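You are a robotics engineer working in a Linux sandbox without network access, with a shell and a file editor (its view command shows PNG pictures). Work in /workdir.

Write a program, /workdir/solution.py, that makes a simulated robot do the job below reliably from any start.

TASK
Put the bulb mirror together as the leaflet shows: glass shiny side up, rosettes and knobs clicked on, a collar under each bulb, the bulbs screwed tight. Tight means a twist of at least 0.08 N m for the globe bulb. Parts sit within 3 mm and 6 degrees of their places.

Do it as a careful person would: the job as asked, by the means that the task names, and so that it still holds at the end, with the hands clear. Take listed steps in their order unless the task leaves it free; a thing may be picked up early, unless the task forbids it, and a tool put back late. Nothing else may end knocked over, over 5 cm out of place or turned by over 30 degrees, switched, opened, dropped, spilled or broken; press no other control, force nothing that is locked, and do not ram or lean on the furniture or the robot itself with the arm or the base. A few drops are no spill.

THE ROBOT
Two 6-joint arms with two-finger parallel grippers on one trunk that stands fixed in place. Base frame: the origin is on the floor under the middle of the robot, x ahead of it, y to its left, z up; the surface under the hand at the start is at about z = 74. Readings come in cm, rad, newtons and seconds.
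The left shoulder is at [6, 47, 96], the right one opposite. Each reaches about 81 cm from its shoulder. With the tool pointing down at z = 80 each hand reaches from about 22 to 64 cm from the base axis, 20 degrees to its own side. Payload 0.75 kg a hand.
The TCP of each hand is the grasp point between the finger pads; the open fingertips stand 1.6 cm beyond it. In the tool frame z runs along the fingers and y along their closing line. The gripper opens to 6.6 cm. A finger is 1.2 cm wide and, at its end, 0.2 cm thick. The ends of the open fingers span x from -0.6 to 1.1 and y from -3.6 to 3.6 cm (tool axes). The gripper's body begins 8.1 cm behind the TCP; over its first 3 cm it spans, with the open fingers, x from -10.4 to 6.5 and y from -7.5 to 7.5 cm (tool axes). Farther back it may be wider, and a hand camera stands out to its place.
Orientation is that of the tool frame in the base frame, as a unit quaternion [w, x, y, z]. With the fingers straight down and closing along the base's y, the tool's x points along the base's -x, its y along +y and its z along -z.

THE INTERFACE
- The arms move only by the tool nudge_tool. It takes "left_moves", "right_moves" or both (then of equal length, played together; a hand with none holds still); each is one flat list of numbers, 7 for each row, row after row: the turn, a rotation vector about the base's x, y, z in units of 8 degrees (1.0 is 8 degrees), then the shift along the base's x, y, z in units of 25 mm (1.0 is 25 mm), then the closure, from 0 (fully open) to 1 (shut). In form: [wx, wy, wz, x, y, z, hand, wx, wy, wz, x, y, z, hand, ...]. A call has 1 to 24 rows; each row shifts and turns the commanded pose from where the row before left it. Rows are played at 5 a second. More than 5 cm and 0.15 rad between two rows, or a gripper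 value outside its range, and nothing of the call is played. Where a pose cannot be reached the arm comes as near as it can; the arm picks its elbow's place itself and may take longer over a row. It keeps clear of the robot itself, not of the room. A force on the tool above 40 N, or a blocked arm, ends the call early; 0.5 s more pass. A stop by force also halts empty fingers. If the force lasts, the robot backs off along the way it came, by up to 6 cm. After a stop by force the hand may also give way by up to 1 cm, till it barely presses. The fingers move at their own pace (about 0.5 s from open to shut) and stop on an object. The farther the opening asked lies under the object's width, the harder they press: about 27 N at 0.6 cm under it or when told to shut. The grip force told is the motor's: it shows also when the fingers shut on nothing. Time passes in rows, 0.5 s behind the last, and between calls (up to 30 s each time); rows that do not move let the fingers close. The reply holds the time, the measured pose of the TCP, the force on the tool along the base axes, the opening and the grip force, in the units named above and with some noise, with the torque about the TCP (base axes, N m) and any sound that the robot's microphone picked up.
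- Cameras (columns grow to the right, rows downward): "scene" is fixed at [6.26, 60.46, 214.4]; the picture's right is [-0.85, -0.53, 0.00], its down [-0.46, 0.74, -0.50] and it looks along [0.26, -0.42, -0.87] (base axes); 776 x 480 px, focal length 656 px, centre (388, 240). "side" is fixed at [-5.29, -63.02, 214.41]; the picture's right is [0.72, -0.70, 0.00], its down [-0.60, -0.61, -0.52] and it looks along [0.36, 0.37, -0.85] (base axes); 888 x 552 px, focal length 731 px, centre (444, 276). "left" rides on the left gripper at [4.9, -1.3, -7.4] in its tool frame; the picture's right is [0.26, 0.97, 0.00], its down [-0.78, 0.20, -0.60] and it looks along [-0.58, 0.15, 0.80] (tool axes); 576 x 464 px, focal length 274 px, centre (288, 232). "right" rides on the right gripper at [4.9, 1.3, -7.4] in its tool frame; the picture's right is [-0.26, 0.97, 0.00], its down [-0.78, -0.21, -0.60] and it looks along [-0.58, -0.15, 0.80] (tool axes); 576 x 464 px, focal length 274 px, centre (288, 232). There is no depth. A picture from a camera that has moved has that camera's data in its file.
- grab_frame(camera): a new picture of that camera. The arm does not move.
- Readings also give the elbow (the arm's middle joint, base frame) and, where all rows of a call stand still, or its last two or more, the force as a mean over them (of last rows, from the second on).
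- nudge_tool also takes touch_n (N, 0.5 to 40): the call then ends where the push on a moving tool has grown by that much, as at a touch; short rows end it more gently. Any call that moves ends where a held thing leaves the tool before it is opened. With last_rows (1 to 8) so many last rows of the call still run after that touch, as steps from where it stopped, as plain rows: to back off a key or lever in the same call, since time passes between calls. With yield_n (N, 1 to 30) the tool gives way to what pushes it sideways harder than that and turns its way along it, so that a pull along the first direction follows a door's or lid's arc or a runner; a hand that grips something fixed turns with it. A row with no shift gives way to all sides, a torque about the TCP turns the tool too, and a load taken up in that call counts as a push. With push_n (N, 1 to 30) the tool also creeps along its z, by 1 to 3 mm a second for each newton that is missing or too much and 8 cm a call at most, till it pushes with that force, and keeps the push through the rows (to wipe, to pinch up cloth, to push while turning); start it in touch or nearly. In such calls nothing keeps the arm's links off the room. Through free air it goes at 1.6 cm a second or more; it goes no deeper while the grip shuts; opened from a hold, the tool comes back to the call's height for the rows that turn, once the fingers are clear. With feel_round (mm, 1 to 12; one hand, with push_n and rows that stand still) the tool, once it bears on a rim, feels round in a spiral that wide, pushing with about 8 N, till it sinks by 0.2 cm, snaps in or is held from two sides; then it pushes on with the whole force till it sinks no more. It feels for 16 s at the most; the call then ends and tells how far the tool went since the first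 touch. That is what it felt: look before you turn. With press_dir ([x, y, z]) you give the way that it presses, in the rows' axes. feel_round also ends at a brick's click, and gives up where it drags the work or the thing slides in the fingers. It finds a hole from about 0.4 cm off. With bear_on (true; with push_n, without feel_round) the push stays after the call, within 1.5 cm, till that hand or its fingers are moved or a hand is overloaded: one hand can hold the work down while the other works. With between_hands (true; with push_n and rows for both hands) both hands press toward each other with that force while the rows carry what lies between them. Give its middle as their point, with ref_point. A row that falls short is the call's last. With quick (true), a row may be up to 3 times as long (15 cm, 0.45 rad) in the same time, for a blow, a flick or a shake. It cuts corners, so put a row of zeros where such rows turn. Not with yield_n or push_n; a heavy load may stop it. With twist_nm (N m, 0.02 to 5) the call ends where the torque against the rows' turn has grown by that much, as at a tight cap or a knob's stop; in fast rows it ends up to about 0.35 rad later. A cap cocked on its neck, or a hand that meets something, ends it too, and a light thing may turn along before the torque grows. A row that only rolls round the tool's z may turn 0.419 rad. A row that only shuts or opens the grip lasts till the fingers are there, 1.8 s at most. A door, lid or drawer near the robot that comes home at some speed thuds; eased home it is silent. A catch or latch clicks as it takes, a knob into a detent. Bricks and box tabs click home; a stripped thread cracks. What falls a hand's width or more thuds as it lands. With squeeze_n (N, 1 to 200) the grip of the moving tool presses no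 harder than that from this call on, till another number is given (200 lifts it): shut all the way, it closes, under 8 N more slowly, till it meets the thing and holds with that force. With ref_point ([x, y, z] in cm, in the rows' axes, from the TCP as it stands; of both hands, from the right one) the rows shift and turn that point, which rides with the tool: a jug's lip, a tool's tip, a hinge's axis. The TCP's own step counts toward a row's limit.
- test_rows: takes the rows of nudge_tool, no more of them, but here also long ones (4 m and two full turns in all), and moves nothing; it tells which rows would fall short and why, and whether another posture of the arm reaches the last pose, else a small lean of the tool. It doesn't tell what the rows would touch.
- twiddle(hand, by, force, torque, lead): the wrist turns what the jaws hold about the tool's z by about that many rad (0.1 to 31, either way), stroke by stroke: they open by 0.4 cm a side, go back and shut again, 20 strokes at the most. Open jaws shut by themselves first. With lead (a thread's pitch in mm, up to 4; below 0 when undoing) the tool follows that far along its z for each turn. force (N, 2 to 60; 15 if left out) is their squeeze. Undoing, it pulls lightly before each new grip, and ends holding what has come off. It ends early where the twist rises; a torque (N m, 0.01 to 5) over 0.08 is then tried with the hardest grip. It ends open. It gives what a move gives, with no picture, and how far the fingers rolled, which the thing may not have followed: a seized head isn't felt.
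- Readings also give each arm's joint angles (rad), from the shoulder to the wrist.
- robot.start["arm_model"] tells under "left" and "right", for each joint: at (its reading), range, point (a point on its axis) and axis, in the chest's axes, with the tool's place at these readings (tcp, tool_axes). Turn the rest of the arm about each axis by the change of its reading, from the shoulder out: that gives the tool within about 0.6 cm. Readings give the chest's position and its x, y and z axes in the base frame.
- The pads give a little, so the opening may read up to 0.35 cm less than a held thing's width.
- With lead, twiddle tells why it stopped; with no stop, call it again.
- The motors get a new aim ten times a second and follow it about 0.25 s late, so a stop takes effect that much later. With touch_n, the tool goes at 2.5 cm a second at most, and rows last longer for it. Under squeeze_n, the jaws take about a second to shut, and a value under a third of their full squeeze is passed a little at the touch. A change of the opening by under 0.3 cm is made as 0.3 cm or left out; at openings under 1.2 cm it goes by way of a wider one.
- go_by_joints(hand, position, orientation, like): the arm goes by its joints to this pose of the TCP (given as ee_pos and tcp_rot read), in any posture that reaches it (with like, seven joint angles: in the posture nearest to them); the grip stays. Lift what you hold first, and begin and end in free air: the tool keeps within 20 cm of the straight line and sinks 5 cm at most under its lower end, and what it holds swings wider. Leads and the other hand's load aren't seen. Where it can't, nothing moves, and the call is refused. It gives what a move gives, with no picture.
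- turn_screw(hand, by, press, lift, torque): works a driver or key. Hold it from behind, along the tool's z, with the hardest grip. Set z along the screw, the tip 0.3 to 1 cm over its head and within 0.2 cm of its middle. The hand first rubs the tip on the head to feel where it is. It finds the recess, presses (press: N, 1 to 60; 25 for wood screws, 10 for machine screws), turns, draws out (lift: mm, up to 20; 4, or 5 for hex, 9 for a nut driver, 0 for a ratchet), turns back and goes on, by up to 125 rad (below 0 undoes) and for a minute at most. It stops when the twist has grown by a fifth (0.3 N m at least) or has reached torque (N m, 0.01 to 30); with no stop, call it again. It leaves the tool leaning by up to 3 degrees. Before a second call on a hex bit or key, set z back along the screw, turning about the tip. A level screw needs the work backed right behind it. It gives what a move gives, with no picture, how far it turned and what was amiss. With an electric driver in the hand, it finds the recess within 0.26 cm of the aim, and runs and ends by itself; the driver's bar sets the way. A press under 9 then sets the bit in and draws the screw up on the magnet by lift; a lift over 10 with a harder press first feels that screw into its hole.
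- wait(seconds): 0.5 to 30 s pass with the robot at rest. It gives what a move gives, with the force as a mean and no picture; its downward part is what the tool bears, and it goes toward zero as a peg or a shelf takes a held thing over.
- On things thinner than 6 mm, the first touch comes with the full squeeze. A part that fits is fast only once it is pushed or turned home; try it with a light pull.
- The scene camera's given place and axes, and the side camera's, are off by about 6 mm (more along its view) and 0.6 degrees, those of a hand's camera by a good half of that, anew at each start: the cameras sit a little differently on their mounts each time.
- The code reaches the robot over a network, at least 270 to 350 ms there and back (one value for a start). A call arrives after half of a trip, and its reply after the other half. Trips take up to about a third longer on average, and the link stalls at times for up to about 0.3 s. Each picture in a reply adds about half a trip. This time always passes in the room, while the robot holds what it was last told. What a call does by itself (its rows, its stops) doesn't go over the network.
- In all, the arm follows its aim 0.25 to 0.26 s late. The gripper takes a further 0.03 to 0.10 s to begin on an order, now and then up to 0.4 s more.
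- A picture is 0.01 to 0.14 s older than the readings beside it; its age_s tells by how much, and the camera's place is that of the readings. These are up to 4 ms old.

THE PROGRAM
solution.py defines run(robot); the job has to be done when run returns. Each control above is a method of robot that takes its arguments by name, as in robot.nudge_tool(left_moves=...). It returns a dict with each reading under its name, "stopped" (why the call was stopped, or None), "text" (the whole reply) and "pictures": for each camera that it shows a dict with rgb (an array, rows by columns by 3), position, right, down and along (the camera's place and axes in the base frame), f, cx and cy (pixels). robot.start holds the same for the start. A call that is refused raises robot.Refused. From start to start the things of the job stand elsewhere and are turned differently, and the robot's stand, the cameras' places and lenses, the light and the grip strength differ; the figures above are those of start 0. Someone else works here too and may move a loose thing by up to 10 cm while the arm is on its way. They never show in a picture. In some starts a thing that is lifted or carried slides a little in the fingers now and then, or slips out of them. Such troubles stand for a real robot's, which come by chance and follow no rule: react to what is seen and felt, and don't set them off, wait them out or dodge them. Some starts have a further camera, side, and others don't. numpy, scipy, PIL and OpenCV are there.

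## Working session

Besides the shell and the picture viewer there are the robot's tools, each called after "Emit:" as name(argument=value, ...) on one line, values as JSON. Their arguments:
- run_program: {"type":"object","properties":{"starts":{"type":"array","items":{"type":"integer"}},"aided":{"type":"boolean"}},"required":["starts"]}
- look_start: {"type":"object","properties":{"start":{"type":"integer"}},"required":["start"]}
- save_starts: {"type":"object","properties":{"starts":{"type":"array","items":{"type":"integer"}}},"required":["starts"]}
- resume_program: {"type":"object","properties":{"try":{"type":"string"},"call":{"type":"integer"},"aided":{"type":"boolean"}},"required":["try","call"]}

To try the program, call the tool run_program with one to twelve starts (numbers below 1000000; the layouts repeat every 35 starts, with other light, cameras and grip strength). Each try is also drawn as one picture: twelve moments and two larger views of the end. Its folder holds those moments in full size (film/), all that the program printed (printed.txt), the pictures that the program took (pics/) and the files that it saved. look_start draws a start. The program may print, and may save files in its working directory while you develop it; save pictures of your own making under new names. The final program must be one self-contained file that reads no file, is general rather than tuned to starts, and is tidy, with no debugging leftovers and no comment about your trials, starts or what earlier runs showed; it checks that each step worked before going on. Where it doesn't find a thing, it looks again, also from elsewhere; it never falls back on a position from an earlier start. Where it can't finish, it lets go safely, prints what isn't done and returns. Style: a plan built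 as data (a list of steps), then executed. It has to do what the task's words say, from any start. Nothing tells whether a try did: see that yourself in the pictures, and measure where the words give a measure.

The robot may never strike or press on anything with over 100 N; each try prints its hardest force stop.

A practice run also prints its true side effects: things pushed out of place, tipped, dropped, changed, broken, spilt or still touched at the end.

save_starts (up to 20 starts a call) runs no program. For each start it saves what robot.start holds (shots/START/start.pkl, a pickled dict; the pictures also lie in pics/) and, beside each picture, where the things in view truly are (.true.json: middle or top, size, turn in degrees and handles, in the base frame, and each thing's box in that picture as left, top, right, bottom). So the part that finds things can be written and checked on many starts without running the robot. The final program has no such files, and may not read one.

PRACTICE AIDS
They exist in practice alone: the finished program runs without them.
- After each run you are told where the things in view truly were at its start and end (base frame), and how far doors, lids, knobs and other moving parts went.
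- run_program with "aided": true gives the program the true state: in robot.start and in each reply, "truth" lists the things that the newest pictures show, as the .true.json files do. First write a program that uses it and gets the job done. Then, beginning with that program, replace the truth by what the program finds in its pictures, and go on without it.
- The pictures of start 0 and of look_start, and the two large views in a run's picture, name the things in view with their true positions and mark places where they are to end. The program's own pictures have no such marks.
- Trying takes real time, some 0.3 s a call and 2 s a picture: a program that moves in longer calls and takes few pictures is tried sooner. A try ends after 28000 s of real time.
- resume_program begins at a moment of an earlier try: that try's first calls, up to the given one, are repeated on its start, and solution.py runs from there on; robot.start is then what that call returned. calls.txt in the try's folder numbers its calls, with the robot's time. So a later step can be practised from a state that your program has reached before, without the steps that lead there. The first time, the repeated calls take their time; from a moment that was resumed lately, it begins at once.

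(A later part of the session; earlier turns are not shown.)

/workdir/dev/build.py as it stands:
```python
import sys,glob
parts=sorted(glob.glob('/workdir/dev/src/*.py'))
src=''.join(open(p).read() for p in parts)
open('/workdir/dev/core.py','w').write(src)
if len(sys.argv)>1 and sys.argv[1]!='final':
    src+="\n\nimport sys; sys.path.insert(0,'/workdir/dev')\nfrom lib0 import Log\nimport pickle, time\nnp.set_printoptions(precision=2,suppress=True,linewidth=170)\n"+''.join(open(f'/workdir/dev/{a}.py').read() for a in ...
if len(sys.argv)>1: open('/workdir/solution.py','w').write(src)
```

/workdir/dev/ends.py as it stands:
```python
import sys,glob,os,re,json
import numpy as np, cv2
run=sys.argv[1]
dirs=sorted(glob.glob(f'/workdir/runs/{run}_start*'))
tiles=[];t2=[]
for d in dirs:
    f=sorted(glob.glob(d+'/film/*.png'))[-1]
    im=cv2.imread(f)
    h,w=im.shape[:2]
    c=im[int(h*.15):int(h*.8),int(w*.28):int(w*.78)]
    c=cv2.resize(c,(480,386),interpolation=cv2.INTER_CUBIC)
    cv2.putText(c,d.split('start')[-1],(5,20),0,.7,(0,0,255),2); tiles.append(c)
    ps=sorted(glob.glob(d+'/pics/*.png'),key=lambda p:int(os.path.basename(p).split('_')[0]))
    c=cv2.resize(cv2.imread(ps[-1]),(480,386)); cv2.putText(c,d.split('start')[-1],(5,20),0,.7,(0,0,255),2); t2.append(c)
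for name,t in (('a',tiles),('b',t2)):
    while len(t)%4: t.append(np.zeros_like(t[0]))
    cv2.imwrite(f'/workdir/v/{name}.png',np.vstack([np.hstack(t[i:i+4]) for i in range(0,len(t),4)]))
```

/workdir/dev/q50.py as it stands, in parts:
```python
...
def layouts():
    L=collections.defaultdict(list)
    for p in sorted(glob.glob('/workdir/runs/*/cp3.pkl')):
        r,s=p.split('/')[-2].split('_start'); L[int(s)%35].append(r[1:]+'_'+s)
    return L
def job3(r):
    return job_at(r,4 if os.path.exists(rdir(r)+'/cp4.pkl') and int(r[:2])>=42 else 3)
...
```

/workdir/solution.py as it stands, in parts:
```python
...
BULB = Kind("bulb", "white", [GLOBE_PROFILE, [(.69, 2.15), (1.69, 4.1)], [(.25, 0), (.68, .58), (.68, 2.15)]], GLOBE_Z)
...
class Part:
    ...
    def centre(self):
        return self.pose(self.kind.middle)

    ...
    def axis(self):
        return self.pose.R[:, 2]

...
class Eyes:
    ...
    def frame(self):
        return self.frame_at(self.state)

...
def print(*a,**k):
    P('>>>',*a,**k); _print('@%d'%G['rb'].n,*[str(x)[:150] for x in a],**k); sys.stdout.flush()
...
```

```bash
cd /workdir/dev; cat src/g_hands.py src/j_plan.py dry.py q50.py
```

```text
# ---------------------------------------------------------------- moving about and looking

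PARK = np.array([25, 55, 105])
SURE, UNSURE = .78, .77
CALIBRATION_LOOKS = [(-10, 2, 102, 0, 0, 0), (-10, 4, 92, 0, -10, 0), (-10, 10, 92, -50, 10, 0),
                     (-6, 16, 90, -70, 20, 0), (8, 12, 90, -30, 10, -90), (-12, -2, 88, -30, 15, 80)]
LEFT_LOOKS = [(-9, 32, 24, -10, 0, 0), (-9, 30, 22, -70, 0, 0), (5, 32, 32, 0, 0, 0), (5, 30, 28, -60, 0, 0),
              (-10, 38, 26, 40, 0, 0)]
RIGHT_LOOKS = [(-8, -33, 26, 0, 0, 0), (-8, -31, 24, 60, 0, 0), (6, -44, 28, -35, 0, 0), (6, -33, 28, 45, 0, 0),
               (20, -36, 28, -10, 5, 0), (20, -33, 28, 30, 10, 0), (16, -36, 26, 15, 30, 130), (10, -42, 27, 0, 20, -120)]
FRAME_LOOKS = [(-5, 6, 28, -20, 0, 0), (4, 8, 26, -70, 5, 0), (-5, -6, 28, 20, 0, 0), (4, -8, 26, 70, 5, 0)]
RIM_LOOKS = [(-17, 20, 26, -60, 0, 0), (-5, 50, 30, 20, 0, 0), (20, 32, 30, -10, 10, 0),
             (-17, -20, 26, 60, 0, 0), (-8, -52, 30, -30, 0, 0), (26, -40, 28, 0, 20, 0)]


class Hands:
    """Both arms, with what they know of the table."""

    def __init__(self, robot):
        self.robot = robot
        self.arms = self.left, self.right = Arm(robot, "left"), Arm(robot, "right")
        self.eyes = Eyes(robot, {arm.name: arm for arm in self.arms})
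        self.table = Table(self.eyes)
        self.first_place = None

    def travel(self, arm, q, speed=26.0):
        if q is None:
            raise Trouble(f"the {arm.name} arm cannot get there")
        if arm.astray and arm.pose.p[2] > 84:
            arm.jump(arm.joints)
        load = arm.load.solids if arm.load else []
        arm.follow(plan_way(arm, q, self.table.ground(), load)[1:], speed)

    def park(self, arm):
        place = PARK * (1, arm.side, 1)
        if norm(arm.pose.p - place) > 5:
            self.travel(arm, arm.solve(Pose(place, tool_axes(0))))

    def go(self, arm, q):
        """Takes one arm through free air to a posture, with the other one out of the way."""
        self.park(self.left if arm is self.right else self.right)
        self.travel(arm, q)

    def look(self, arm):
        return self.eyes.look(arm, lambda view: self.table.landmarks(view, [arm.load.seen_from(view.tool)] if arm.load else []))

    def look_round(self, looks):
        """Pictures of places (u, v) of the frame's axes, each from a distance, an azimuth, a lean and a roll."""
        views = []
        for u, v, distance, *angles in looks:
            arm = self.left if v > 0 else self.right
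            q = plan_look(arm, self.table.ground(), self.eyes.frame((u, v, 75.5)), distance, *np.array(angles) * DEG)
            if q is not None:
                arm.closure = arm.closure if arm.load else 0
                self.go(arm, q)
                views.append(self.look(arm))
        return views

    def calibrate_cameras(self):
        for arm in self.arms:
            for azimuth in (0, 25, -20):
                arm.jump(arm.solve(Pose((48, 56 * arm.side, 108), tool_axes(azimuth * DEG * arm.side, 55 * DEG))))
                views = []
                for width in (3.4, OPENING):
                    arm.grip(width)
                    views.append((self.eyes.grab(arm.name), arm.width))
                if self.eyes.calibrate_mount(arm, views):
                    break

    def calibrate_arms(self):
        """Finds the frame, then learns each arm's errors from pictures of it."""
        for place in find_frame(self.eyes.grab("scene")):
            self.eyes.guess_frame(place)
            self.table.assume_floor()
            if self.look_from(self.left, *CALIBRATION_LOOKS[0]).registered:
                break
        for arm in self.arms:
            views = [self.look_from(arm, *look) for look in CALIBRATION_LOOKS[arm is self.left:]]
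            if sum(view.registered for view in views) < 3:
                raise Trouble(f"the {arm.name} hand does not see the frame")
        self.first_place = self.eyes.frame.p

    def check_frame(self):
        """Looks at the frame, unless it has been seen since it was last touched."""
        arm = min(self.arms, key=lambda arm: arm.pose.p[2])
        for look in FRAME_LOOKS:
            if self.eyes.in_doubt and look[1] * arm.side > 0:
                self.look_round([look])
        if self.eyes.in_doubt:
            self.follow_frame()

    def follow_frame(self):
        """Finds the frame again, in case it has been moved."""
        self.eyes.doubt_frame(.7)
        if any(view.registered for view in self.look_round(FRAME_LOOKS[::2])):
            return
        for arm in self.arms:
            self.park(arm)
        for place in [*find_frame(self.eyes.grab("scene")), self.eyes.state[:3].copy()]:
            self.eyes.guess_frame(place)
            if sum(view.registered for view in self.look_round(FRAME_LOOKS)) > 1:
                return
        raise Trouble("the frame cannot be found")

    def look_from(self, arm, u, v, z, azimuth, lean, roll):
        """A picture with the tool at a place over the frame, or as near to it as the arm comes with ease."""
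        place = self.eyes.frame((u, v * arm.side, z))
        R = tool_axes(azimuth * DEG * arm.side, lean * DEG, -roll * DEG * arm.side)
        inward = unit((arm.shoulder - place) * (1, 1, 0))
        postures = (arm.solve(Pose(place + inward * back, R)) for back in range(40))
        self.go(arm, next((q for q in postures if q is not None and q[2] > .6), None))
        return self.look(arm)

    def map_table(self):
        """Finds the glass and the loose parts, and maps what stays put."""
        left, right = self.look_round(LEFT_LOOKS), self.look_round(RIGHT_LOOKS)
        frame, table = self.eyes.frame, self.table
        self.spot_glass(left)
        found = self.spot(left, (ROSETTE, WHITE_KNOB, ORANGE_KNOB), 1) + self.spot(right, (COLLAR, BULB, STAND), -1)
        covers = [solid for part in found for solid in part.solids] + table.solids()
        table.floor = map_floor(left + right, frame, covers + [frame(solid) for solid in FRAME_SOLIDS])
        table.loose = [table.at_rest(part) for part in found]

    def spot_glass(self, views):
        middle = self.eyes.frame.p[:2]
        guesses = find_glass(views, middle + (-22, 10), middle + (34, 58), GLASS_RACK_Z + GLASS_THICK)
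        pose, share = fit_glass(views, guesses, (.4, .4, .15, .003, .003, .03))
        self.table.loose_glass = pose if share > .5 else None
        if share > .5 and self.table.rack is None:
            self.table.rack = Pose(pose.p * (1, 1, 0), pose.R)

    def spot(self, views, kinds, side):
        """The loose parts of these kinds in pictures of one side of the table (1 or -1), or of all of it (0)."""
        frame, mounted = self.eyes.frame, self.table.mounted()
        covers = [solid for part in mounted for solid in part.solids]
        views = [view.without(covers + [frame(solid) for solid in SOCKET_SOLIDS + sum(SEAT_SOLIDS, [])], 1) for view in views]
        low, high = frame.p[:2] + (-26, 17 if side > 0 else -62), frame.p[:2] + (35, -17 if side < 0 else 58)
        parts = [part for kind in kinds for part in find_parts(views, kind, frame, low, high)]
        loose = distinct(mounted + [part for part in parts if part.match > .5 and part.kind is not STAND])
        return [part for part in parts if part in loose or part.kind is STAND]

    def look_near(self, point):
        """Two pictures of a point from close by."""
        u, v, _ = self.eyes.frame.inverse()(point)
        bearing = heading(point - (self.left if v > 0 else self.right).shoulder) / DEG
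        return self.look_round([(u, v, 20, bearing + turn, 0, 0) for turn in (-35, 35)])

    def look_closer(self, part):
        """Replaces a part of which the pictures left a doubt by what near ones show, if they show it."""
        table, views = self.table, self.look_near(part.centre)
        table.loose.remove(part)
        seen = settle_on(views, part.kind, part.centre, self.eyes.frame)
        if seen.match > .55:
            table.loose.append(table.at_rest(Part(seen.kind, seen.pose, max(seen.match, SURE))))

    def search(self, kind):
        """Looks again for the parts of a kind, ever more widely, till all that are still needed are found."""
        table, views = self.table, []
        side = -1 if kind in (COLLAR, BULB) else 1
        near, far = (LEFT_LOOKS, RIGHT_LOOKS)[::side]
        for looks, region in ((near, side), (FRAME_LOOKS, 0), (RIM_LOOKS + far, 0)):
            views += self.look_round(looks)
            others = [part for part in table.loose if part.kind is not kind]
            found = distinct(self.spot(views, [kind], region) + [part for part in others if part.kind is not STAND])
            table.loose = others + [table.at_rest(part) for part in found if part.kind is kind]
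            if len(self.sure_parts(kind)) >= len(table.missing(kind)):
                break

    def sure_parts(self, kind):
        """The loose parts of a kind, no more than are needed; while some are lacking, doubtful ones get a closer look."""
        needed = len(self.table.missing(kind))
        while True:
            parts = distinct([part for part in self.table.loose if part.kind is kind])[:needed]
            doubtful = [part for part in parts if part.match < SURE]
            if not doubtful:
                return parts
            self.look_closer(doubtful[0])


# ---------------------------------------------------------------- the plan

TRIES = 8


@dataclass(eq=False)
class Step:
    """Something to do, perhaps for a slot. done(table) tells whether it still holds; without, once is enough."""
    name: str
    action: object
    done: object = None
    slot: Slot = None
    finished: bool = False

    def is_done(self, job):
        return self.done(job.table) if self.done else self.finished

    def carry_out(self, job):
        self.action(job, *[self.slot] * bool(self.slot))
        self.finished = True


def steps_for(slot):
    """A part is set in its place, and then made fast unless it is a collar."""
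    name = f"the {slot.kind.name} at {slot.at}"
    steps = [Step(f"set {name}", Assembler.fit, lambda table: slot in table.placed, slot)]
    if slot.clicks:
        steps.append(Step(f"click on {name}", Assembler.press_home, lambda table: slot in table.fast, slot))
    if slot.kind is BULB:
        steps.append(Step(f"screw tight {name}", Assembler.tighten, lambda table: slot in table.fast, slot))
    return steps


def build_plan():
    """The leaflet's steps in order; far places come first, so that the hands never reach over a bulb."""
    return [Step("calibrate the cameras", Assembler.calibrate_cameras),
            Step("find the frame", Assembler.calibrate_arms),
            Step("map the table", Assembler.map_table),
            Step("bring the frame within reach", Assembler.draw_frame_nearer),
            Step("lay the glass", Assembler.lay_glass, Table.has_glass_on_frame),
            Step("seat the glass", Assembler.seat_glass, lambda table: table.glass_seated),
            *(step for slot in ROSETTE_SLOTS + COLLAR_SLOTS for step in steps_for(slot)),
            Step("check the collars", Assembler.inspect),
            *(step for slot in BULB_SLOTS + KNOB_SLOTS for step in steps_for(slot))]


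def execute(job, plan):
    """Always does the first step that is not done, till one fails too often.

    Whatever has gone wrong, the hands are freed and the table is looked over before the next try.
    """
    failures, troubled = Counter(), False
    while step := next((step for step in plan if not step.is_done(job)), None):
        if max(failures.values(), default=0) >= TRIES:
            break
        try:
            if troubled:
                job.recover(step.slot)
            step.carry_out(job)
            troubled = False
        except Exception as trouble:
            print(f"{step.name}: {trouble}")
            failures[step] += 1
            troubled = True


def run(robot):
    job, plan = Assembler(robot), build_plan()
    execute(job, plan)
    with suppress(Exception):
        job.stand_clear()
    left = [step.name for step in plan if not step.is_done(job)]
    print("Not done: " + "; ".join(left) if left else "The mirror is put together.")
# planning-only dry run: perfect motion and vision
from q50 import *
import copy as cp, traceback
RNG=np.random.default_rng(0); OUT=[]; STATE={}
class R:
    class Refused(Exception): pass
def follow(paths,speed,loaded=False,**o):
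    for a,p in paths.items():
        if len(p): a.joints=np.array(p[-1]); a.command=a.joints.copy()
core.follow=follow; core.play=lambda *a,**k: None
def grip(a,w,sq=None):
    a.closure=float(np.clip(1-w/OPENING,0,1)); a.width=w if w>0 else STATE.get('w',0)
Arm.grip=grip; Arm.jump=lambda a,q: follow({a:[q]},0); Arm.relax=lambda a: None; Arm.lean_on=lambda *a: None
_f=Arm.follow
def afollow(a,path,speed=20,**o):
    if a.closure<1: a.width=OPENING*(1-a.closure)
    follow({a:path},speed)
Arm.follow=afollow
class V:
    registered=True
def look(j,arm): j.eyes.in_doubt=False; v=V(); v.tool=arm.pose; return v
Hands.look=look
def again(j,v,p):
    STATE['w']=j.hop.grip.width; STATE['last']=p
    return Part(p.kind,p.pose.shifted(RNG.normal(0,.08,3)*(1,1,0)))
Fitter.find_again=again
def check_load(j,arm,grip,least=.35): j.eyes.in_doubt=False; return True
Fitter.check_load=check_load
def set_in(j,arm,slot,offsets):
    arm.creep(arm.load.pose.p,slot.pose(j.eyes.frame).p); arm.heard='snap'; return True
Fitter.set_in=set_in; Fitter.sits_in=lambda *a: True; Fitter.offset_in=lambda *a: 0
core.feels_tight=lambda s: len(s)>0
def closer(j,p): j.look_near(p.centre); p.match=1.0
Hands.look_closer=closer
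def search(j,kind): j.look_round(LEFT_LOOKS if kind not in (COLLAR,BULB) else RIGHT_LOOKS)
Hands.search=search
_ph=core.plan_hop
def ph(*a):
    h=_ph(*a); STATE.setdefault('hops',[]).append(h); return h
core.plan_hop=ph
def dry(r,e,noise=.12,first=6,verbose=False,seed=0):
    global RNG; RNG=np.random.default_rng(seed)
    job=job3(r); job.robot=R; T=job.table; job.first_place=job.eyes.frame.p
    if e is not None: set_errors(job,e)
    for a in job.arms: a.joints=a.solve(Pose(PARK*(1,a.side,1),tool_axes(0))); a.command=a.joints.copy(); a.astray=False
    keep=[]
    for kind,n in ((BULB,6),(COLLAR,6),(ROSETTE,4),(WHITE_KNOB,1),(ORANGE_KNOB,1),(STAND,6)):
        ps=sorted([p for p in T.loose if p.kind is kind],key=lambda p:-p.match)[:n]
        if len(ps)<n and kind is not STAND: return 'lacks %s'%kind.name,job
        keep+=[Part(kind,p.pose.shifted(RNG.normal(0,noise,3)*(1,1,0)),1.0) for p in ps]
    T.loose=keep; log=[]
    if plan_glass(job.left,T) is None: log.append('GLASS')
    T.glass_seated=True; plan=build_plan()[6:]; STATE['hops']=[]
    if first>6:
        T.loose=[p for p in T.loose if p.kind not in (ROSETTE,COLLAR)]
        for s in ROSETTE_SLOTS: T.make_fast(s)
        for s in COLLAR_SLOTS: T.placed[s]=s.home
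    for step in plan:
        n=0
        while not step.is_done(job) and n<3:
            try:
                if n: job.recover(step.slot)
                step.carry_out(job)
            except Trouble as t:
                n+=1; log.append(short(step.name)+':'+str(t)[4:]+'<'+'<'.join(f.name for f in traceback.extract_tb(t.__traceback__)[::-1][1:4]))
                if verbose: traceback.print_exc(); return log,job
        if n>=3: log.append('FAIL'); break
    H=[h for h in STATE['hops'] if h]; hard=[h for h in H if h.cost>13 and h.part.kind is BULB or h.cost>16]
    return ' | '.join(dict.fromkeys(log))+' hops %d hard %s'%(len(H),[(h.part.kind.name[:3],*np.round(h.part.centre[:2]).astype(int).tolist(),round(h.cost)) for h in hard][-3:]),job
if __name__=='__main__':
    E=all_errors(); L=layouts(); part=int(sys.argv[1]); seed=int(sys.argv[2]); ks=eval(sys.argv[3]) if len(sys.argv)>3 else sorted(L)
    for i,k in list(enumerate(ks))[part::2]:
        t=time.time(); e=E[(k*7+seed*11+i)%len(E)]
        for r in L[k][::-1]:
            s,job=dry(r,e,seed=seed*100+i)
            if not s.startswith('lacks'): break
        print(k,r,s,'%.0fs'%(time.time()-t),flush=True)
from w import *
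import collections,time
def layouts():
    L=collections.defaultdict(list)
    for p in sorted(glob.glob('/workdir/runs/*/cp3.pkl')):
        r,s=p.split('/')[-2].split('_start'); L[int(s)%35].append(r[1:]+'_'+s)
    return L
def job3(r):
    return job_at(r,4 if os.path.exists(rdir(r)+'/cp4.pkl') and int(r[:2])>=42 else 3)
def all_errors():
    seen={}
    for rs in layouts().values():
        for r in rs: seen[r.split('_')[1]]=pickle.load(open(rdir(r)+'/cp3.pkl','rb'))[1]['state']
    return list(seen.values())
def set_errors(job,state):
    job.eyes.state[3:]=state[3:]
    for a in job.arms: a.errors=job.eyes.state[job.eyes.slots[a.name]]
if __name__=='__main__':
    E=all_errors(); print(len(E))
    for k,rs in sorted(layouts().items())[int(sys.argv[1])::2]:
        job=job3(rs[-1]); out=[]
        for e in E[::3]:
            set_errors(job,e); p=plan_glass(job.left,job.table); out.append('X' if p is None else '%d%s'%(round(p[0]/DEG/10),'+-'[p[1]<0]))
        print(k,job.eyes.frame.p[:2],job.table.glass.p[:2],' '.join(out),flush=True)
```

```bash
cd /workdir/dev; cat src/h_parts.py
```

```text
# ---------------------------------------------------------------- picking and placing

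LEAST_TURNS, MOST_TURNS = 2.9, 4.4
EASY_REACH, MOST_DRAWN = 71.5, 4.1
SEEKING = [[np.zeros(3)] + [level((turn + radius) * 2 * np.pi / count) * radius for turn in range(count)]
           for radius, count in ((0, 1), (.15, 4), (.22, 5), (.3, 7))]


class Fitter(Hands):
    """Takes the loose parts to their slots."""

    hop = None

    def draw_frame_nearer(self):
        """Where a far pin lies at the limit of the arms' reach, draws the frame a little nearer by a socket."""
        for _ in range(3):
            self.check_frame()
            frame = self.eyes.frame
            beyond = [min(norm((frame((*at, 0)) - arm.shoulder)[:2]) for arm in self.arms) - EASY_REACH for at in PINS[:2]]
            way = min(1.2 * max(beyond), MOST_DRAWN - norm(frame.p - self.first_place))
            if way < .6:
                return
            socket = Pose(frame((*SOCKETS[4 + np.argmax(beyond)], PLATE_Z)))
            grip = side_grip(SOCKET, 10 * DEG, 1.8)
            poses = socket @ spun(grip.pose)
            arm, best = self.easiest(poses, grip.opening, 20 * (1 - abs(poses.R[..., 1] @ frame.R[:, 0])))
            arm.closure = 1 - grip.opening / OPENING
            self.go(arm, arm.solve(poses[best].shifted(UP * 5)))
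            arm.move(poses[best], speed=5)
            arm.aim(TIP, poses[best](TIP))
            arm.grip(0, 20)
            arm.grip(0, 200)
            start = arm.pose
            arm.move(start.shifted(-frame.R[:, 0] * min(way + 1, 3.5)), speed=3, loaded=True)
            self.eyes.guess_frame(self.eyes.state[:3] + (arm.pose.p - start.p) * (1, 1, 0))
            self.let_go(arm, grip.opening)

    def fit(self, slot):
        """Brings a part to its slot, by way of other places where one hand cannot do it."""
        table = self.table
        for _ in range(8):
            self.check_frame()
            parts = self.sure_parts(slot.kind)
            place = slot.pose(self.eyes.frame).p
            in_the_way = [part for part in parts if norm((part.centre - place)[:2]) < 2 * slot.kind.radius]
            for part in in_the_way:
                if norm((part.pose.p - place)[:2]) < .35 and part.pose.p[2] < slot.home + .35 and part.axis[2] > .99:
                    table.loose.remove(part)
                    table.placed[slot] = slot.home
                    return
            hop = plan_hop(table, self.arms, in_the_way or parts, slot, grips_of(slot.kind))
            if slot.kind is BULB and (hop is None or hop.cost > HARD_ROUTE):
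                hop = plan_hop(table, self.arms, in_the_way or parts, slot, grips_of(BULB) + skew_grips())
            self.hop = hop
            if hop is None:
                raise Trouble(f"no {slot.kind.name} is within reach")
            if self.pick(hop):
                self.put(hop, [hop.site])
            if slot in table.placed:
                return
        raise Trouble(f"the {slot.kind.name} does not get to its place")

    def free_hands(self):
        """Puts aside what a hand still holds and draws both hands up; tells whether a part was put aside."""
        put_aside = False
        for arm in self.arms:
            if arm.load and arm.width > self.hop.grip.width - 1:
                put_aside = self.put_aside(self.hop)
            arm.load = None
            if arm.pose.p[2] < 88:
                self.let_go(arm, min(OPENING, arm.width + 1.2))
            arm.grip(OPENING, 200)
        return put_aside

    def put_aside(self, hop):
        """Sets the held part down at a free place, or else lowers it onto whatever is under it."""
        arm, table = hop.arm, self.table
        sites = [site for site in stopovers(table, table.ground(), hop.part.kind)
                 if site.slot not in (hop.goal, hop.site.slot or hop.goal)]
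        sites += [Site(hop.part.pose)] * bool(hop.part.kind is not BULB or hop.part.axis[2] < .9)
        with suppress(Trouble):
            arm.move(arm.pose.shifted(UP * 2.5), speed=4, loaded=True)
        for drop in (0, .5, 1):
            with suppress(Trouble):
                if arm.load and arm.width > hop.grip.width - 1:
                    self.put(hop, [Site(site.pose.shifted(UP * drop), site.slot) for site in sites if not (drop and site.slot)])
                    return not drop
        if arm.load and arm.width > hop.grip.width - 1:
            points = arm.pose(np.vstack([finger_points(arm.width), *arm.load.solids]))
            arm.move(arm.pose.shifted(-UP * (points[:, 2] - table.ground().around(points)[:, 0]).min()), speed=4, loaded=True)
        return False

    def way_in(self, arm, pose, opening, ground):
        """The direction from which the hand comes to a pose: partly along its fingers, where there is room."""
        slanted = unit(UP - pose.R[:, 2])
        costs = efforts(arm, stacked([pose.shifted(slanted * out) for out in (0, 1, 2, 3.5, 5, 7)]), ground, opening)
        return slanted if costs[1:].max() <= costs[0] + 1 else UP

    def pick(self, hop):
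        """Takes up a part. If it lies otherwise than was thought, notes that instead and returns False."""
        arm, part, grip, table = hop.arm, hop.part, hop.grip, self.table
        hold = Pose(R=rot_z(hop.spin)) @ grip.pose
        way = self.way_in(arm, part.pose @ hold, grip.opening, table.ground(without=part))
        arm.closure = 1 - grip.opening / OPENING
        self.go(arm, arm.solve((part.pose @ hold).shifted(way * 6.5)))
        view = self.look(arm)
        table.loose.remove(part)
        seen = self.find_again(view, part)
        pose = Pose(seen.pose.p, swing(part.axis, seen.axis) @ part.pose.R) @ hold
        elsewhere = norm(seen.centre - part.centre) > .7 or angle_between(seen.axis, part.axis) > 12 * DEG
        if elsewhere or not arm.chain([arm.pose, pose.shifted(way * 1.5), pose], arm.joints):
            table.loose.append(Part(seen.kind, seen.pose, UNSURE if elsewhere else 1.0))
            return False
        arm.move(pose.shifted(way * 1.5), speed=10)
        arm.move(pose, speed=4)
        arm.aim(TIP, pose(TIP), within=.14, tries=2)
        arm.grip(0, 15 if part.kind is BULB else 20)
        if hop.goal.clicks:
            arm.grip(0, 200)
        if not grip.width - .8 < arm.width < (grip.width + grip.opening) / 2:
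            raise Trouble(f"the fingers did not close on the {part.kind.name}")
        if part.kind is BULB and abs(part.pose.p[2] - MAT_Z) < .4 and part.axis[2] > .9:
            table.loose.append(Part(STAND, Pose((*seen.pose.p[:2], MAT_Z))))
        arm.load = between_fingers(seen.seen_from(arm.pose.inverse()), grip)
        arm.creep(arm.load.pose.p, arm.pose(arm.load.pose.p) + UP * 3.0, loaded=True)
        self.eyes.doubt_frame(.2 * (seen.pose.p[2] > PLATE_Z - .5))
        self.check_load(arm, grip)
        return True

    def find_again(self, view, part):
        """A part as a picture from close by shows it."""
        upright = part.axis[2] > .999
        tilt = .015 if upright or part.kind is BULB else .1
        spread = np.diag(np.array([.3, .3, .1 if upright else .25, tilt, tilt, tilt]) ** 2)
        seen = fit_part([view], part, spread=spread, wobble=.02, reaches=(.6, .4, .3, .2, .12, .08),
                        by_shade=part.kind is not BULB)
        if seen.match < .45:
            raise Trouble(f"the {part.kind.name} is no longer where it was")
        return part_at(part.kind, seen.centre) if upright else seen

    def check_load(self, arm, grip, least=.35):
        """Sees how the part really sits in the fingers, and tells whether the picture bears that out."""
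        if arm.width < grip.width - 1:
            raise Trouble(f"the {arm.load.kind.name} has slipped out")
        view = copy.copy(self.look(arm))
        view.hidden = np.zeros_like(view.hidden)
        seen = fit_load(view, arm.load, grip)
        if seen.match > least:
            arm.load = seen
        return seen.match > least

    def put(self, hop, sites):
        """Sets the held part down at the easiest of these sites, and into its slot if it has one."""
        arm, grip, table, kind = hop.arm, hop.grip, self.table, hop.part.kind
        for offsets in SEEKING:
            site, over = self.carry(arm, grip, sites)
            slot, seen = site.slot, self.check_load(arm, grip)
            arm.move(over(.9), speed=6)
            if slot is None:
                arm.move(over(-.15), speed=3, loaded=True)
                break
            if not (self.check_load(arm, grip) or seen):
                raise Trouble(f"the {kind.name} cannot be made out in the fingers")
            arm.move(over(.6), speed=3)
            if self.set_in(arm, slot, offsets) and self.sits_in(arm, slot, grip):
                break
            arm.relax()
            arm.creep(arm.load.pose.p, arm.pose(arm.load.pose.p) * (1, 1, 0) + UP * (slot.top + 2.6), loaded=True)
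            self.eyes.doubt_frame(.4)
            self.check_load(arm, grip)
            self.check_frame()
        else:
            raise Trouble(f"the {kind.name} does not go into its place")
        part = arm.load.seen_from(arm.pose)
        if slot is hop.goal:
            table.placed[slot] = slot.home + .25 * slot.clicks
        elif slot:
            table.loose.append(Part(kind, slot.pose(self.eyes.frame)))
        else:
            table.loose.append(table.at_rest(Part(kind, part.pose, 1.0 if part.axis[2] > .99 else UNSURE)))
        self.let_go(arm, grip.opening)
        if slot is hop.goal and slot.clicks and "snap" in arm.heard:
            table.make_fast(slot)
        view = self.look(arm)
        if slot is hop.goal and slot not in table.fast:
            self.confirm(slot, [view])

    def carry(self, arm, grip, sites):
        """Takes the held part over the easiest of these sites; gives that, and the tool's pose for a height over it."""
        poses = stacked([site.pose @ spun(arm.load.pose.inverse()) for site in sites])
        if not sites or not np.isfinite(costs := efforts(arm, poses, self.table.ground(), grip.opening)).any():
            raise Trouble(f"the {arm.load.kind.name} cannot be set down as it is held")
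        best = np.unravel_index(costs.argmin(), costs.shape)
        site, R, slot = sites[best[0]], poses[best].R, sites[best[0]].slot

        def over(height):
            goal = slot.pose(self.eyes.frame).shifted(UP * (slot.top - slot.home)) if slot else site.pose
            return pose_with(arm.load.pose.p, goal.p + UP * height, swing(R @ arm.load.axis, goal.R[:, 2]) @ R)

        self.go(arm, arm.solve(over(2.6)))
        return site, over

    def sits_in(self, arm, slot, grip):
        """Whether the held part may be let go: it has clicked, or the picture does not show it askew or beside its place."""
        if slot.kind is COLLAR or slot.clicks and "snap" in arm.heard:
            return True
        arm.relax()
        if not self.check_load(arm, grip, .45):
            return True
        part = arm.load.seen_from(arm.pose)
        return norm((part.pose.p - slot.pose(self.eyes.frame).p)[:2]) < .45 and angle_between(part.axis, UP) < 12 * DEG

    def shows(self, slot, views, within):
        """Whether these pictures, or else new ones from close by, show a slot's part so near to where it should be."""
        return self.offset_in(slot, views) < within or self.offset_in(slot, self.look_near(slot.pose(self.eyes.frame).p)) < within

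    def confirm(self, slot, views):
        """Makes sure that a slot's part is seen at its place; if not, it counts as missing again."""
        if not self.shows(slot, views, 1.0 if slot.kind is BULB else .5):
            self.table.vacate(slot)
            raise Trouble(f"the {slot.kind.name} is not at its place")

    def press_home(self, slot):
        """Presses with the shut fingers on a part that sits on its pin, till it clicks."""
        self.check_frame()
        part = Part(slot.kind, slot.pose(self.eyes.frame))
        poses = pose_with(TIP, part.pose(UP * (slot.kind.height + 1)), DOWNWARD)
        arm, best = self.easiest(poses, 0, 8 * (1 + DOWNWARD[:, 2, 2]))
        arm.closure = 1
        self.go(arm, arm.solve(poses[best].shifted(UP * 2.5)))
        self.look(arm)
        top = slot.pose(self.eyes.frame)(UP * slot.kind.height)
        arm.move(pose_with(TIP, top + UP * 1.0, poses[best].R), speed=5)
        arm.aim(TIP, top + UP * .6)
        arm.heard = ""
        arm.creep(TIP, top - UP * .2, loaded=True)
        for _ in range(8):
            if "snap" not in arm.heard:
                arm.lean_on(TIP, -UP * 4)
        if "snap" in arm.heard:
            self.table.make_fast(slot)
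        self.eyes.doubt_frame(.1)
        self.let_go(arm, 0)
        arm.grip(OPENING)
        if slot not in self.table.fast:
            self.confirm(slot, [self.look(arm)])
            raise Trouble(f"the {slot.kind.name} does not click")

    def easiest(self, poses, width, extra=0):
        """The arm that works best at one of these poses, and which pose that is."""
        costs = np.array([efforts(arm, poses, self.table.ground(), width) + extra for arm in self.arms])
        which, best = np.unravel_index(costs.argmin(), costs.shape)
        return self.arms[which], best

    def set_in(self, arm, slot, offsets):
        """Lowers the part onto its pin or into its hole, trying at these offsets from it; tells whether it went home."""
        point, place = arm.load.pose.p, slot.pose(self.eyes.frame).shifted(UP * (slot.top - slot.home)).p
        arm.heard = ""

        def below(z):
            return arm.pose(point)[2] < z

        def near(target, distance):
            return norm((arm.pose(point) - target)[:2]) < distance

        def clicked():
            return slot.clicks and "snap" in arm.heard

        def entered():
            return clicked() or below(slot.top - .38)

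        self.eyes.doubt_frame(.15)
        for offset in offsets:
            arm.hover(point, place + offset, .5)
            arm.dip(point, slot.top - .4)
            if slot.kind is BULB:
                arm.creep(point, place + offset - UP * .9, speed=2, loaded=True)
            for push in range(0 if slot.kind is BULB else 5):
                if not entered() and near(place + offset, .24) and (push < 3 or below(slot.top - .17)):
                    arm.lean_on(point, -UP * 3)
            if entered():
                break
            arm.dip(point, slot.top + .6)
        if not (clicked() or entered() and near(place, .55)):
            return False
        if not clicked() and not below(slot.home + .3):
            arm.creep(point, arm.pose(point) * (1, 1, 0) + UP * (slot.home - .35), loaded=True)
        for _ in range(4 if slot.clicks else not below(slot.home + .2)):
            if not clicked() and not below(slot.home - .3):
                arm.lean_on(point, -UP * 4)
        return clicked() or below(slot.home + slot.slack) and not below(slot.home - .7)

    def let_go(self, arm, opening):
        """Opens the fingers and draws the hand up; where it catches on something, it tries again with them wide open."""
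        arm.relax()
        part, arm.load = arm.load and arm.load.seen_from(arm.pose), None
        start = arm.pose
        for way in (self.way_in(arm, start, opening, self.table.ground(without=part)), UP, -start.R[:, 2]):
            arm.grip(opening, 200)
            arm.move(start.shifted(way * 5), speed=8, loaded=True)
            if norm(arm.pose.p - start.p - way * 5) < 2:
                return
            self.eyes.doubt_frame(.7)
            arm.move(start, speed=4, loaded=True)
            opening = OPENING
        raise Trouble(f"the {arm.name} hand does not come clear")

    def tighten(self, slot):
        """Turns a bulb clockwise till the twist has risen and the fingers slip on it, and sees that it has gone down."""
        table = self.table
        view = self.turn_bulb(slot)
        while not feels_tight(table.strokes[slot]):
            view = self.turn_bulb(slot)
        if not self.shows(slot, [view], .45):
            table.placed[slot], table.strokes[slot] = (slot.home + TIGHT_Z) / 2, []
            raise Trouble("the bulb has not gone all the way down")
        table.make_fast(slot)

    def turn_bulb(self, slot):
        """Makes strokes on a bulb till it feels tight or the frame has crept; gives a picture taken afterward."""
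        table = self.table
        self.check_frame()
        plan = plan_strokes(table, self.arms, slot)
        if plan is None:
            raise Trouble("no hand can turn the bulb")
        arm, grip, spins = plan
        turns = (spins[-1] - spins[0]) / (2 * np.pi)

        def at(spin):
            return Pose(self.eyes.frame((*slot.at, table.placed[slot])), rot_z(spin)) @ grip.pose

        def come_over():
            arm.closure = 1 - grip.opening / OPENING
            self.go(arm, arm.solve(at(spins[-1]).shifted(UP * 5.5)))

        def drawn_aside():
            return norm((arm.pose(GLOBE_PAD) - at(0)(GLOBE_PAD))[:2]) > .42

        come_over()
        if self.offset_in(slot, [self.look(arm)]) > 1:
            self.confirm(slot, [])
            come_over()
        arm.move(at(spins[-1]), speed=7)
        while True:
            arm.aim(GLOBE_PAD, at(spins[-1])(GLOBE_PAD), within=.17, tries=1)
            arm.grip(0, 10)
            crept = drawn_aside()
            table.placed[slot] = max(TIGHT_Z + .01, table.placed[slot] - THREAD_PITCH * turns)
            arm.move(*map(at, spins[-2::-1]), speed=25, loaded=True)
            table.strokes[slot].append((turns, arm.twist))
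            if crept or drawn_aside() or feels_tight(table.strokes[slot]):
                break
            arm.grip(grip.opening, 200)
            arm.move(*map(at, spins[1:]), speed=25)
        self.eyes.doubt_frame(.5 if crept else .2)
        self.let_go(arm, grip.opening)
        return self.look(arm)

    def offset_in(self, slot, views):
        """How far the pictures show a slot's part from where it should be; infinite if they do not show it."""
        part = Part(slot.kind, Pose(self.eyes.frame((*slot.at, self.table.placed[slot]))))
        bulbs = [other for other in self.table.mounted() if other.kind is BULB and norm(other.centre - part.centre) > .1]
        views = [view.without([solid for other in bulbs for solid in other.solids
                               if norm(other.centre - view.pose.p) < norm(part.centre - view.pose.p)]) for view in views]
        seen = fit_part(views, Part(GLOBE, part.pose) if slot.kind is BULB else part, shift=.4, tilt=.02, wobble=.05)
        return norm((seen.centre - part.centre) * (1, 1, 1 if slot.kind is BULB else .6)) if seen.match > .35 else np.inf

    def inspect(self):
        """Looks at the parts that lie loose in their slots; those that are not there count as missing again."""
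        views = [view for view in self.look_round(FRAME_LOOKS) if view.registered]
        if len(views) < 2:
            raise Trouble("the frame is not where it was")
        for slot in set(self.table.placed) - self.table.fast:
            with suppress(Trouble):
                self.confirm(slot, views)


def feels_tight(strokes):
    """Whether a bulb has had enough turns, and the twist of the last two strokes stands out from that of the others."""
    turns, twists = np.transpose(strokes)
    return turns.sum() > MOST_TURNS or turns.sum() > LEAST_TURNS and min(twists[-2:]) > np.median(twists[:-2]) + .11


def between_fingers(part, grip):
    """A part in the tool's frame, as the closed fingers centre and align it."""
    axis = part.axis if part.kind is BULB and grip.width > 2 else part.axis * (1, 0, 1)
    return part_at(part.kind, part.centre * (1, 0, 1), axis)


def fit_load(view, load, grip):
    """How a picture of the hand's own camera shows a part in its fingers."""
    def fitted(guess, lean, twist):
        spread = np.kron(np.eye(2), view.tool.R) * np.array([.25, .04, .25, twist, lean, twist])
        seen = fit_part([view], guess.seen_from(view.tool), spread=spread @ spread.T, wobble=.01,
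                        reaches=(.45, .3, .2, .12, .08, .06), by_shade=False)
        return seen.seen_from(view.tool.inverse())

    def best_of(guesses, lean, twist):
        fits = []
        for guess in guesses:
            fits.append(fitted(guess, lean, twist))
            if fits[0].match > .7:
                break
        return max(fits, key=lambda fit: fit.match - .3 * angle_between(fit.axis, load.axis)
                   - .1 * norm(fit.centre - load.centre))

    if load.kind is not BULB or grip.width < 2:
        return best_of([part_at(load.kind, load.centre + UP * slide, rot_y(turn) @ load.axis)
                        for slide in (0, .5, -.5) for turn in (0, .4, -.4)], .08, .01)
    slides = (0, 0, 0), (0, 0, .6), (-.6, 0, 0), (.6, 0, 0)
    seen = best_of([part_at(BULB, load.centre + slide, load.axis) for slide in slides], .001, .001)
    for reach in (60 * DEG, 3 * DEG):
        turns = np.linspace(-reach, reach, 61)[:, None], np.linspace(-1, 1, 21) * min(reach, 20 * DEG)
        lean, twist = np.arctan2(seen.axis[0], seen.axis[2]) + turns[0], np.arcsin(seen.axis[1]) + turns[1]
        axes = (rot_y(lean) @ rot_x(-twist))[..., 2].reshape(-1, 3)
        change = np.arccos(np.clip(axes @ load.axis, -1, 1))
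        evidence = neck_evidence(view, view.tool(seen.centre), axes @ view.tool.R.T)
        scores = evidence + 1.8 / (1 + (change / (7 * DEG)) ** 2) - .5 * change
        seen = fitted(part_at(BULB, seen.centre, axes[scores.argmax()]), .001, .001)
        seen.match *= evidence[scores.argmax()] > -.2
    return seen
```

```bash
cd /workdir/dev; cp final_v1.py ../solution.py; python3 build.py; cat w.py | head -80; cat both.sh; cat > q52.py <<'E'
from q50 import *
L=layouts(); print(L[3])
for r in L[3]:
    job=job3(r)
    print(r,job.eyes.frame.p)
    for p in job.table.loose:
        if p.kind is BULB: print(p.centre.round(1),p.axis.round(2),round(p.match,2))
E
python3 q52.py; ls ../runs | tail -20
```

```text
# helpers for harness runs
from vv import *
import core, sys, os
KINDS={k.name:k for k in (BULB,COLLAR,ROSETTE,WHITE_KNOB,ORANGE_KNOB,STAND)}
def rdir(r):
    if os.path.isdir('/workdir/runs/'+r): return '/workdir/runs/'+r
    a,b=r.split('_'); return f'/workdir/runs/{int(a):03d}_start{b}'
def stream(p):
    out=[]
    with open(p,'rb') as f:
        while True:
            try: out.append(pickle.load(f))
            except Exception: return out
def raw_looks(r):
    with open(rdir(r)+'/looks.pkl','rb') as f:
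        while True:
            try: yield pickle.load(f)
            except Exception: return
def looks(r,keep=None):
    return list(ilooks(r,keep))
def ilooks(r,keep=None):
    for L in raw_looks(r):
        if keep is not None and not (keep(L) if callable(keep) else L['n'] in keep): continue
        p,R=L['pose']; c=L['centre']
        v=View(dict(rgb=cv2.imdecode(L['jpg'],1),f=L['f'],cx=c[0]+.5,cy=c[1]+.5,position=p,right=R[:,0],down=R[:,1],along=R[:,2]))
        S=L['S']; v.tool=Pose(*L['tool']); fr=S['state']; v.frame=Pose((fr[0],fr[1],0),rot_z(fr[2])); v.tag=L['tag']; v.arm=L['arm']; v.registered=L['reg']; v.n=L['n']; v.S=S; v.truth=L['truth']
        A=S['arms'][L['arm']=='right']; v.opening=A[5]; v.load=A[6] and Part(KINDS[A[6][0]],Pose(*A[6][1]))
        v.hide([v.tool(s) for s in finger_solids(v.opening)]); yield v
def log(r): return stream(rdir(r)+'/log.pkl')
def label(v):
    im=v.rgb.copy(); cv2.putText(im,'%d %s %s'%(v.n,v.arm[0],'+' if v.registered else '-'),(5,22),0,.7,(255,0,0),2); return im
def calls(r,a,b):
    for n,name,k,rep in log(r):
        if a<=n<=b:
            arms=[x for x in ('left','right') if x+'_moves' in k or k.get('hand')==x]
            s=''
            for x in arms:
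                s+=' %s n%d %s w%.2f F%s M%s'%(x[0],len(k.get(x+'_moves',[]))//7,np.array(rep[x+'_ee_pos']),rep[x+'_width'],np.round(rep[x+'_ft_force']),np.array(rep[x+'_moment']))
            print(n,name[:5],'%.1f'%rep.get('t',0),s,{a:b for a,b in k.items() if 'moves' not in a and a not in('position','like','orientation','hand')} or '',rep.get('heard',''),rep['stopped'] or '')
def lsheet(r,ns,cols=3,k=.75,name='a'):
    sheet(name,[label(v) for v in ilooks(r,ns)],cols,k)
class Fake:
    def __init__(s,r): s.start=pickle.load(open(rdir(r)+'/start.pkl','rb'))
def track(r,a,b,name='left',pt=TIP):
    V=looks(r); arm=Arm(Fake(r),name); sl=slice(3,24) if name=='left' else slice(24,45)
    for n,c,k,rep in log(r):
        if a<=n<=b and name+'_moves' in k:
            v=[v for v in V if v.n<n][-1]; arm.errors=v.S['state'][sl]; arm.read(rep); P=v.frame.inverse()@arm.pose
            print(n,'n%d'%(len(k[name+'_moves'])//7),P(pt),'z',P.R[:,2],'w%.2f'%arm.width,'q',arm.joints,'F',np.round(rep[name+'_ft_force']),rep.get('heard',''),[(np.array(t['centre'])-v.frame.p,t['yaw'],t['tilt']) for t in rep.get('truth',[]) if 'glass' in t['name']] if 0 else '')
def overlay(v,part,size=330,half=None):
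    pts=outline(v,v.pose,part.solids)[0]
    if len(part.kind.rim): pts=np.vstack([pts,near_rim(v,part)[0]])
    im=crop(v,part.centre,half or part.kind.radius*1.7,[],size,pts=[pts]); cv2.putText(im,'%d %.2f'%(v.n,part.match),(5,22),0,.7,(0,255,0),2); return im
def loads(r,ns=None,name='a',cols=5):
    ims=[]
    for v in looks(r):
        if v.load and (ns is None or v.n in ns):
            v.hidden[:]=False; g=grips_of(v.load.kind)[0]; s=fit_load(v,v.load,g); ims.append(overlay(v,s.seen_from(v.tool)))
    sheet(name,ims,cols)
def pecks(r,a,b,name,slot):
    V=looks(r); arm=Arm(Fake(r),name); sl=slice(3,24) if name=='left' else slice(24,45)
    v=[v for v in V if v.n<=a][-1]; v.hidden[:]=False; load=fit_load(v,v.load,grips_of(v.load.kind)[0]); arm.errors=v.S['state'][sl]
    for n,c,k,rep in log(r):
        if a<=n<=b and name+'_moves' in k:
            arm.read(rep); P=v.frame.inverse()@arm.pose; d=(P(load.pose.p)-(*slot.at,slot.top))*10; az=heading(P.R[:,0]*-1)
            print(n,'n%d'%(len(k[name+'_moves'])//7),np.round(rot_z(az).T@d,1),'tilt %.1f'%(angle_between(P.R@load.axis,UP)/DEG),np.round(rep[name+'_ft_force']),rep.get('heard',''))
def tensions(r,a,b,name,show=True):
    V=looks(r); arm=Arm(Fake(r),name); v=[v for v in V if v.n<=a][-1]; A=v.S['arms'][name=='right']; cmd=A[0].copy(); q0=A[4]; P=arm.forward(cmd); out=[]
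    for n,c,k,rep in log(r):
        if v.n<n<=b and name+'_moves' in k:
            c0=cmd.copy(); rows=np.reshape(k[name+'_moves'],(-1,7))
            for row in rows:
                P=P.moved(np.r_[row[3:6]*2.5,row[:3]*8*DEG])
                for _ in range(3): cmd=cmd+np.linalg.solve(arm.jacobian(cmd),arm.forward(cmd).step_to(P))
            arm.read(rep); out.append((n,len(rows),cmd-c0,arm.joints-q0,cmd-arm.joints-arm.sag(arm.joints),np.array(rep[name+'_ft_force']),arm.joints.copy()))
            if n>=a and show: print(n,'n%d'%len(rows),'dc',np.round((cmd-c0)*1000,1)[:3],'dq',np.round((arm.joints-q0)*1000,1),'T',np.round(out[-1][4]*1000,1))
            q0=arm.joints.copy()
    return out
def truth_err(v,part):
    T=[t for t in (v.truth or []) if part.kind.name in t['name'] and 'frame' not in t['name'] and (part.kind.name!='bulb' or 'globe' in t['name'])]
#!/bin/bash
f=$1; shift
(OMP_NUM_THREADS=1 python3 $f 0 "$@" > /tmp/o0 2>&1 & OMP_NUM_THREADS=1 python3 $f 1 "$@" > /tmp/o1 2>&1; wait); cat /tmp/o0 /tmp/o1 | sort -n
['25_38', '41_73', '46_703']
25_38 [48.26  8.42  0.  ]
[ 43.2 -34.9  76.5] [-0.91 -0.24  0.33] 0.91
[ 50.5 -22.3  77.2] [-0.72 -0.61  0.34] 0.9
[ 67.7 -34.1  76.5] [0.62 0.7  0.34] 0.86
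[ 55.3 -16.2  80.3] [0. 0. 1.] 0.79
[ 62.2 -16.3  80.3] [0. 0. 1.] 0.7
[ 71.  -12.8  76.5] [-0.84  0.54  0.1 ] 0.59
41_73 [48.25  8.32  0.  ]
[ 43.2 -35.1  76.4] [-0.91 -0.24  0.34] 0.8
[ 67.7 -34.3  76.6] [0.6  0.71 0.37] 0.79
[ 50.5 -22.4  77.2] [-0.72 -0.61  0.33] 0.73
[ 55.3 -16.3  80.3] [0. 0. 1.] 0.71
[ 62.3 -16.4  80.3] [0. 0. 1.] 0.59
46_703 [48.29  8.32  0.  ]
[ 43.2 -35.   76.4] [-0.91 -0.24  0.33] 0.77
[ 50.5 -22.4  77.2] [-0.72 -0.6   0.34] 0.77
[ 67.7 -34.3  76.5] [0.61 0.7  0.36] 0.73
[ 55.3 -16.4  80.3] [0. 0. 1.] 0.71
[ 62.3 -16.4  80.3] [0. 0. 1.] 0.56
[ 71.  -12.9  76.5] [-0.06  0.89 -0.46] 0.51
045_start704
045_start705
045_start707
045_start708
045_start709
045_start712
045_start713
045_start729
046_start185
046_start195
046_start196
046_start199
046_start202
046_start205
046_start207
046_start208
046_start209
046_start216
046_start702
046_start703
```

```bash
cd /workdir/dev; cat ../runs/045_start703/printed.txt; python3 ends.py 045; ls ../runs/045_start703 ../runs/046_start703
```

```text
set the bulb at (-6.0, -14.8): no bulb is within reach
set the bulb at (-6.0, -14.8): the fingers did not close on the bulb
set the bulb at (-6.0, -14.8): no bulb is within reach
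set the bulb at (-6.0, -14.8): no bulb is within reach
set the bulb at (-6.0, -14.8): no bulb is within reach
set the bulb at (-6.0, -14.8): no bulb is within reach
set the bulb at (-6.0, -14.8): no bulb is within reach
set the bulb at (-6.0, -14.8): no bulb is within reach
Not done: set the bulb at (-6.0, -14.8); screw tight the bulb at (-6.0, -14.8); set the white knob at (-12.0, 4.5); click on the white knob at (-12.0, 4.5); set the orange knob at (-12.0, -4.5); click on the orange knob at (-12.0, -4.5)
../runs/045_start703:
calls.txt
film
film.png
pics
printed.txt
solution.py

../runs/046_start703:
calls.txt
cp0.pkl
cp1.pkl
cp2.pkl
cp3.pkl
cp4.pkl
detail.txt
film
film.png
log.pkl
looks.pkl
pics
printed.txt
solution.py
start.pkl
```

View /workdir/dev/v/a.png

```text
The path /workdir/dev/v/a.png does not exist. Please provide a valid path.
```

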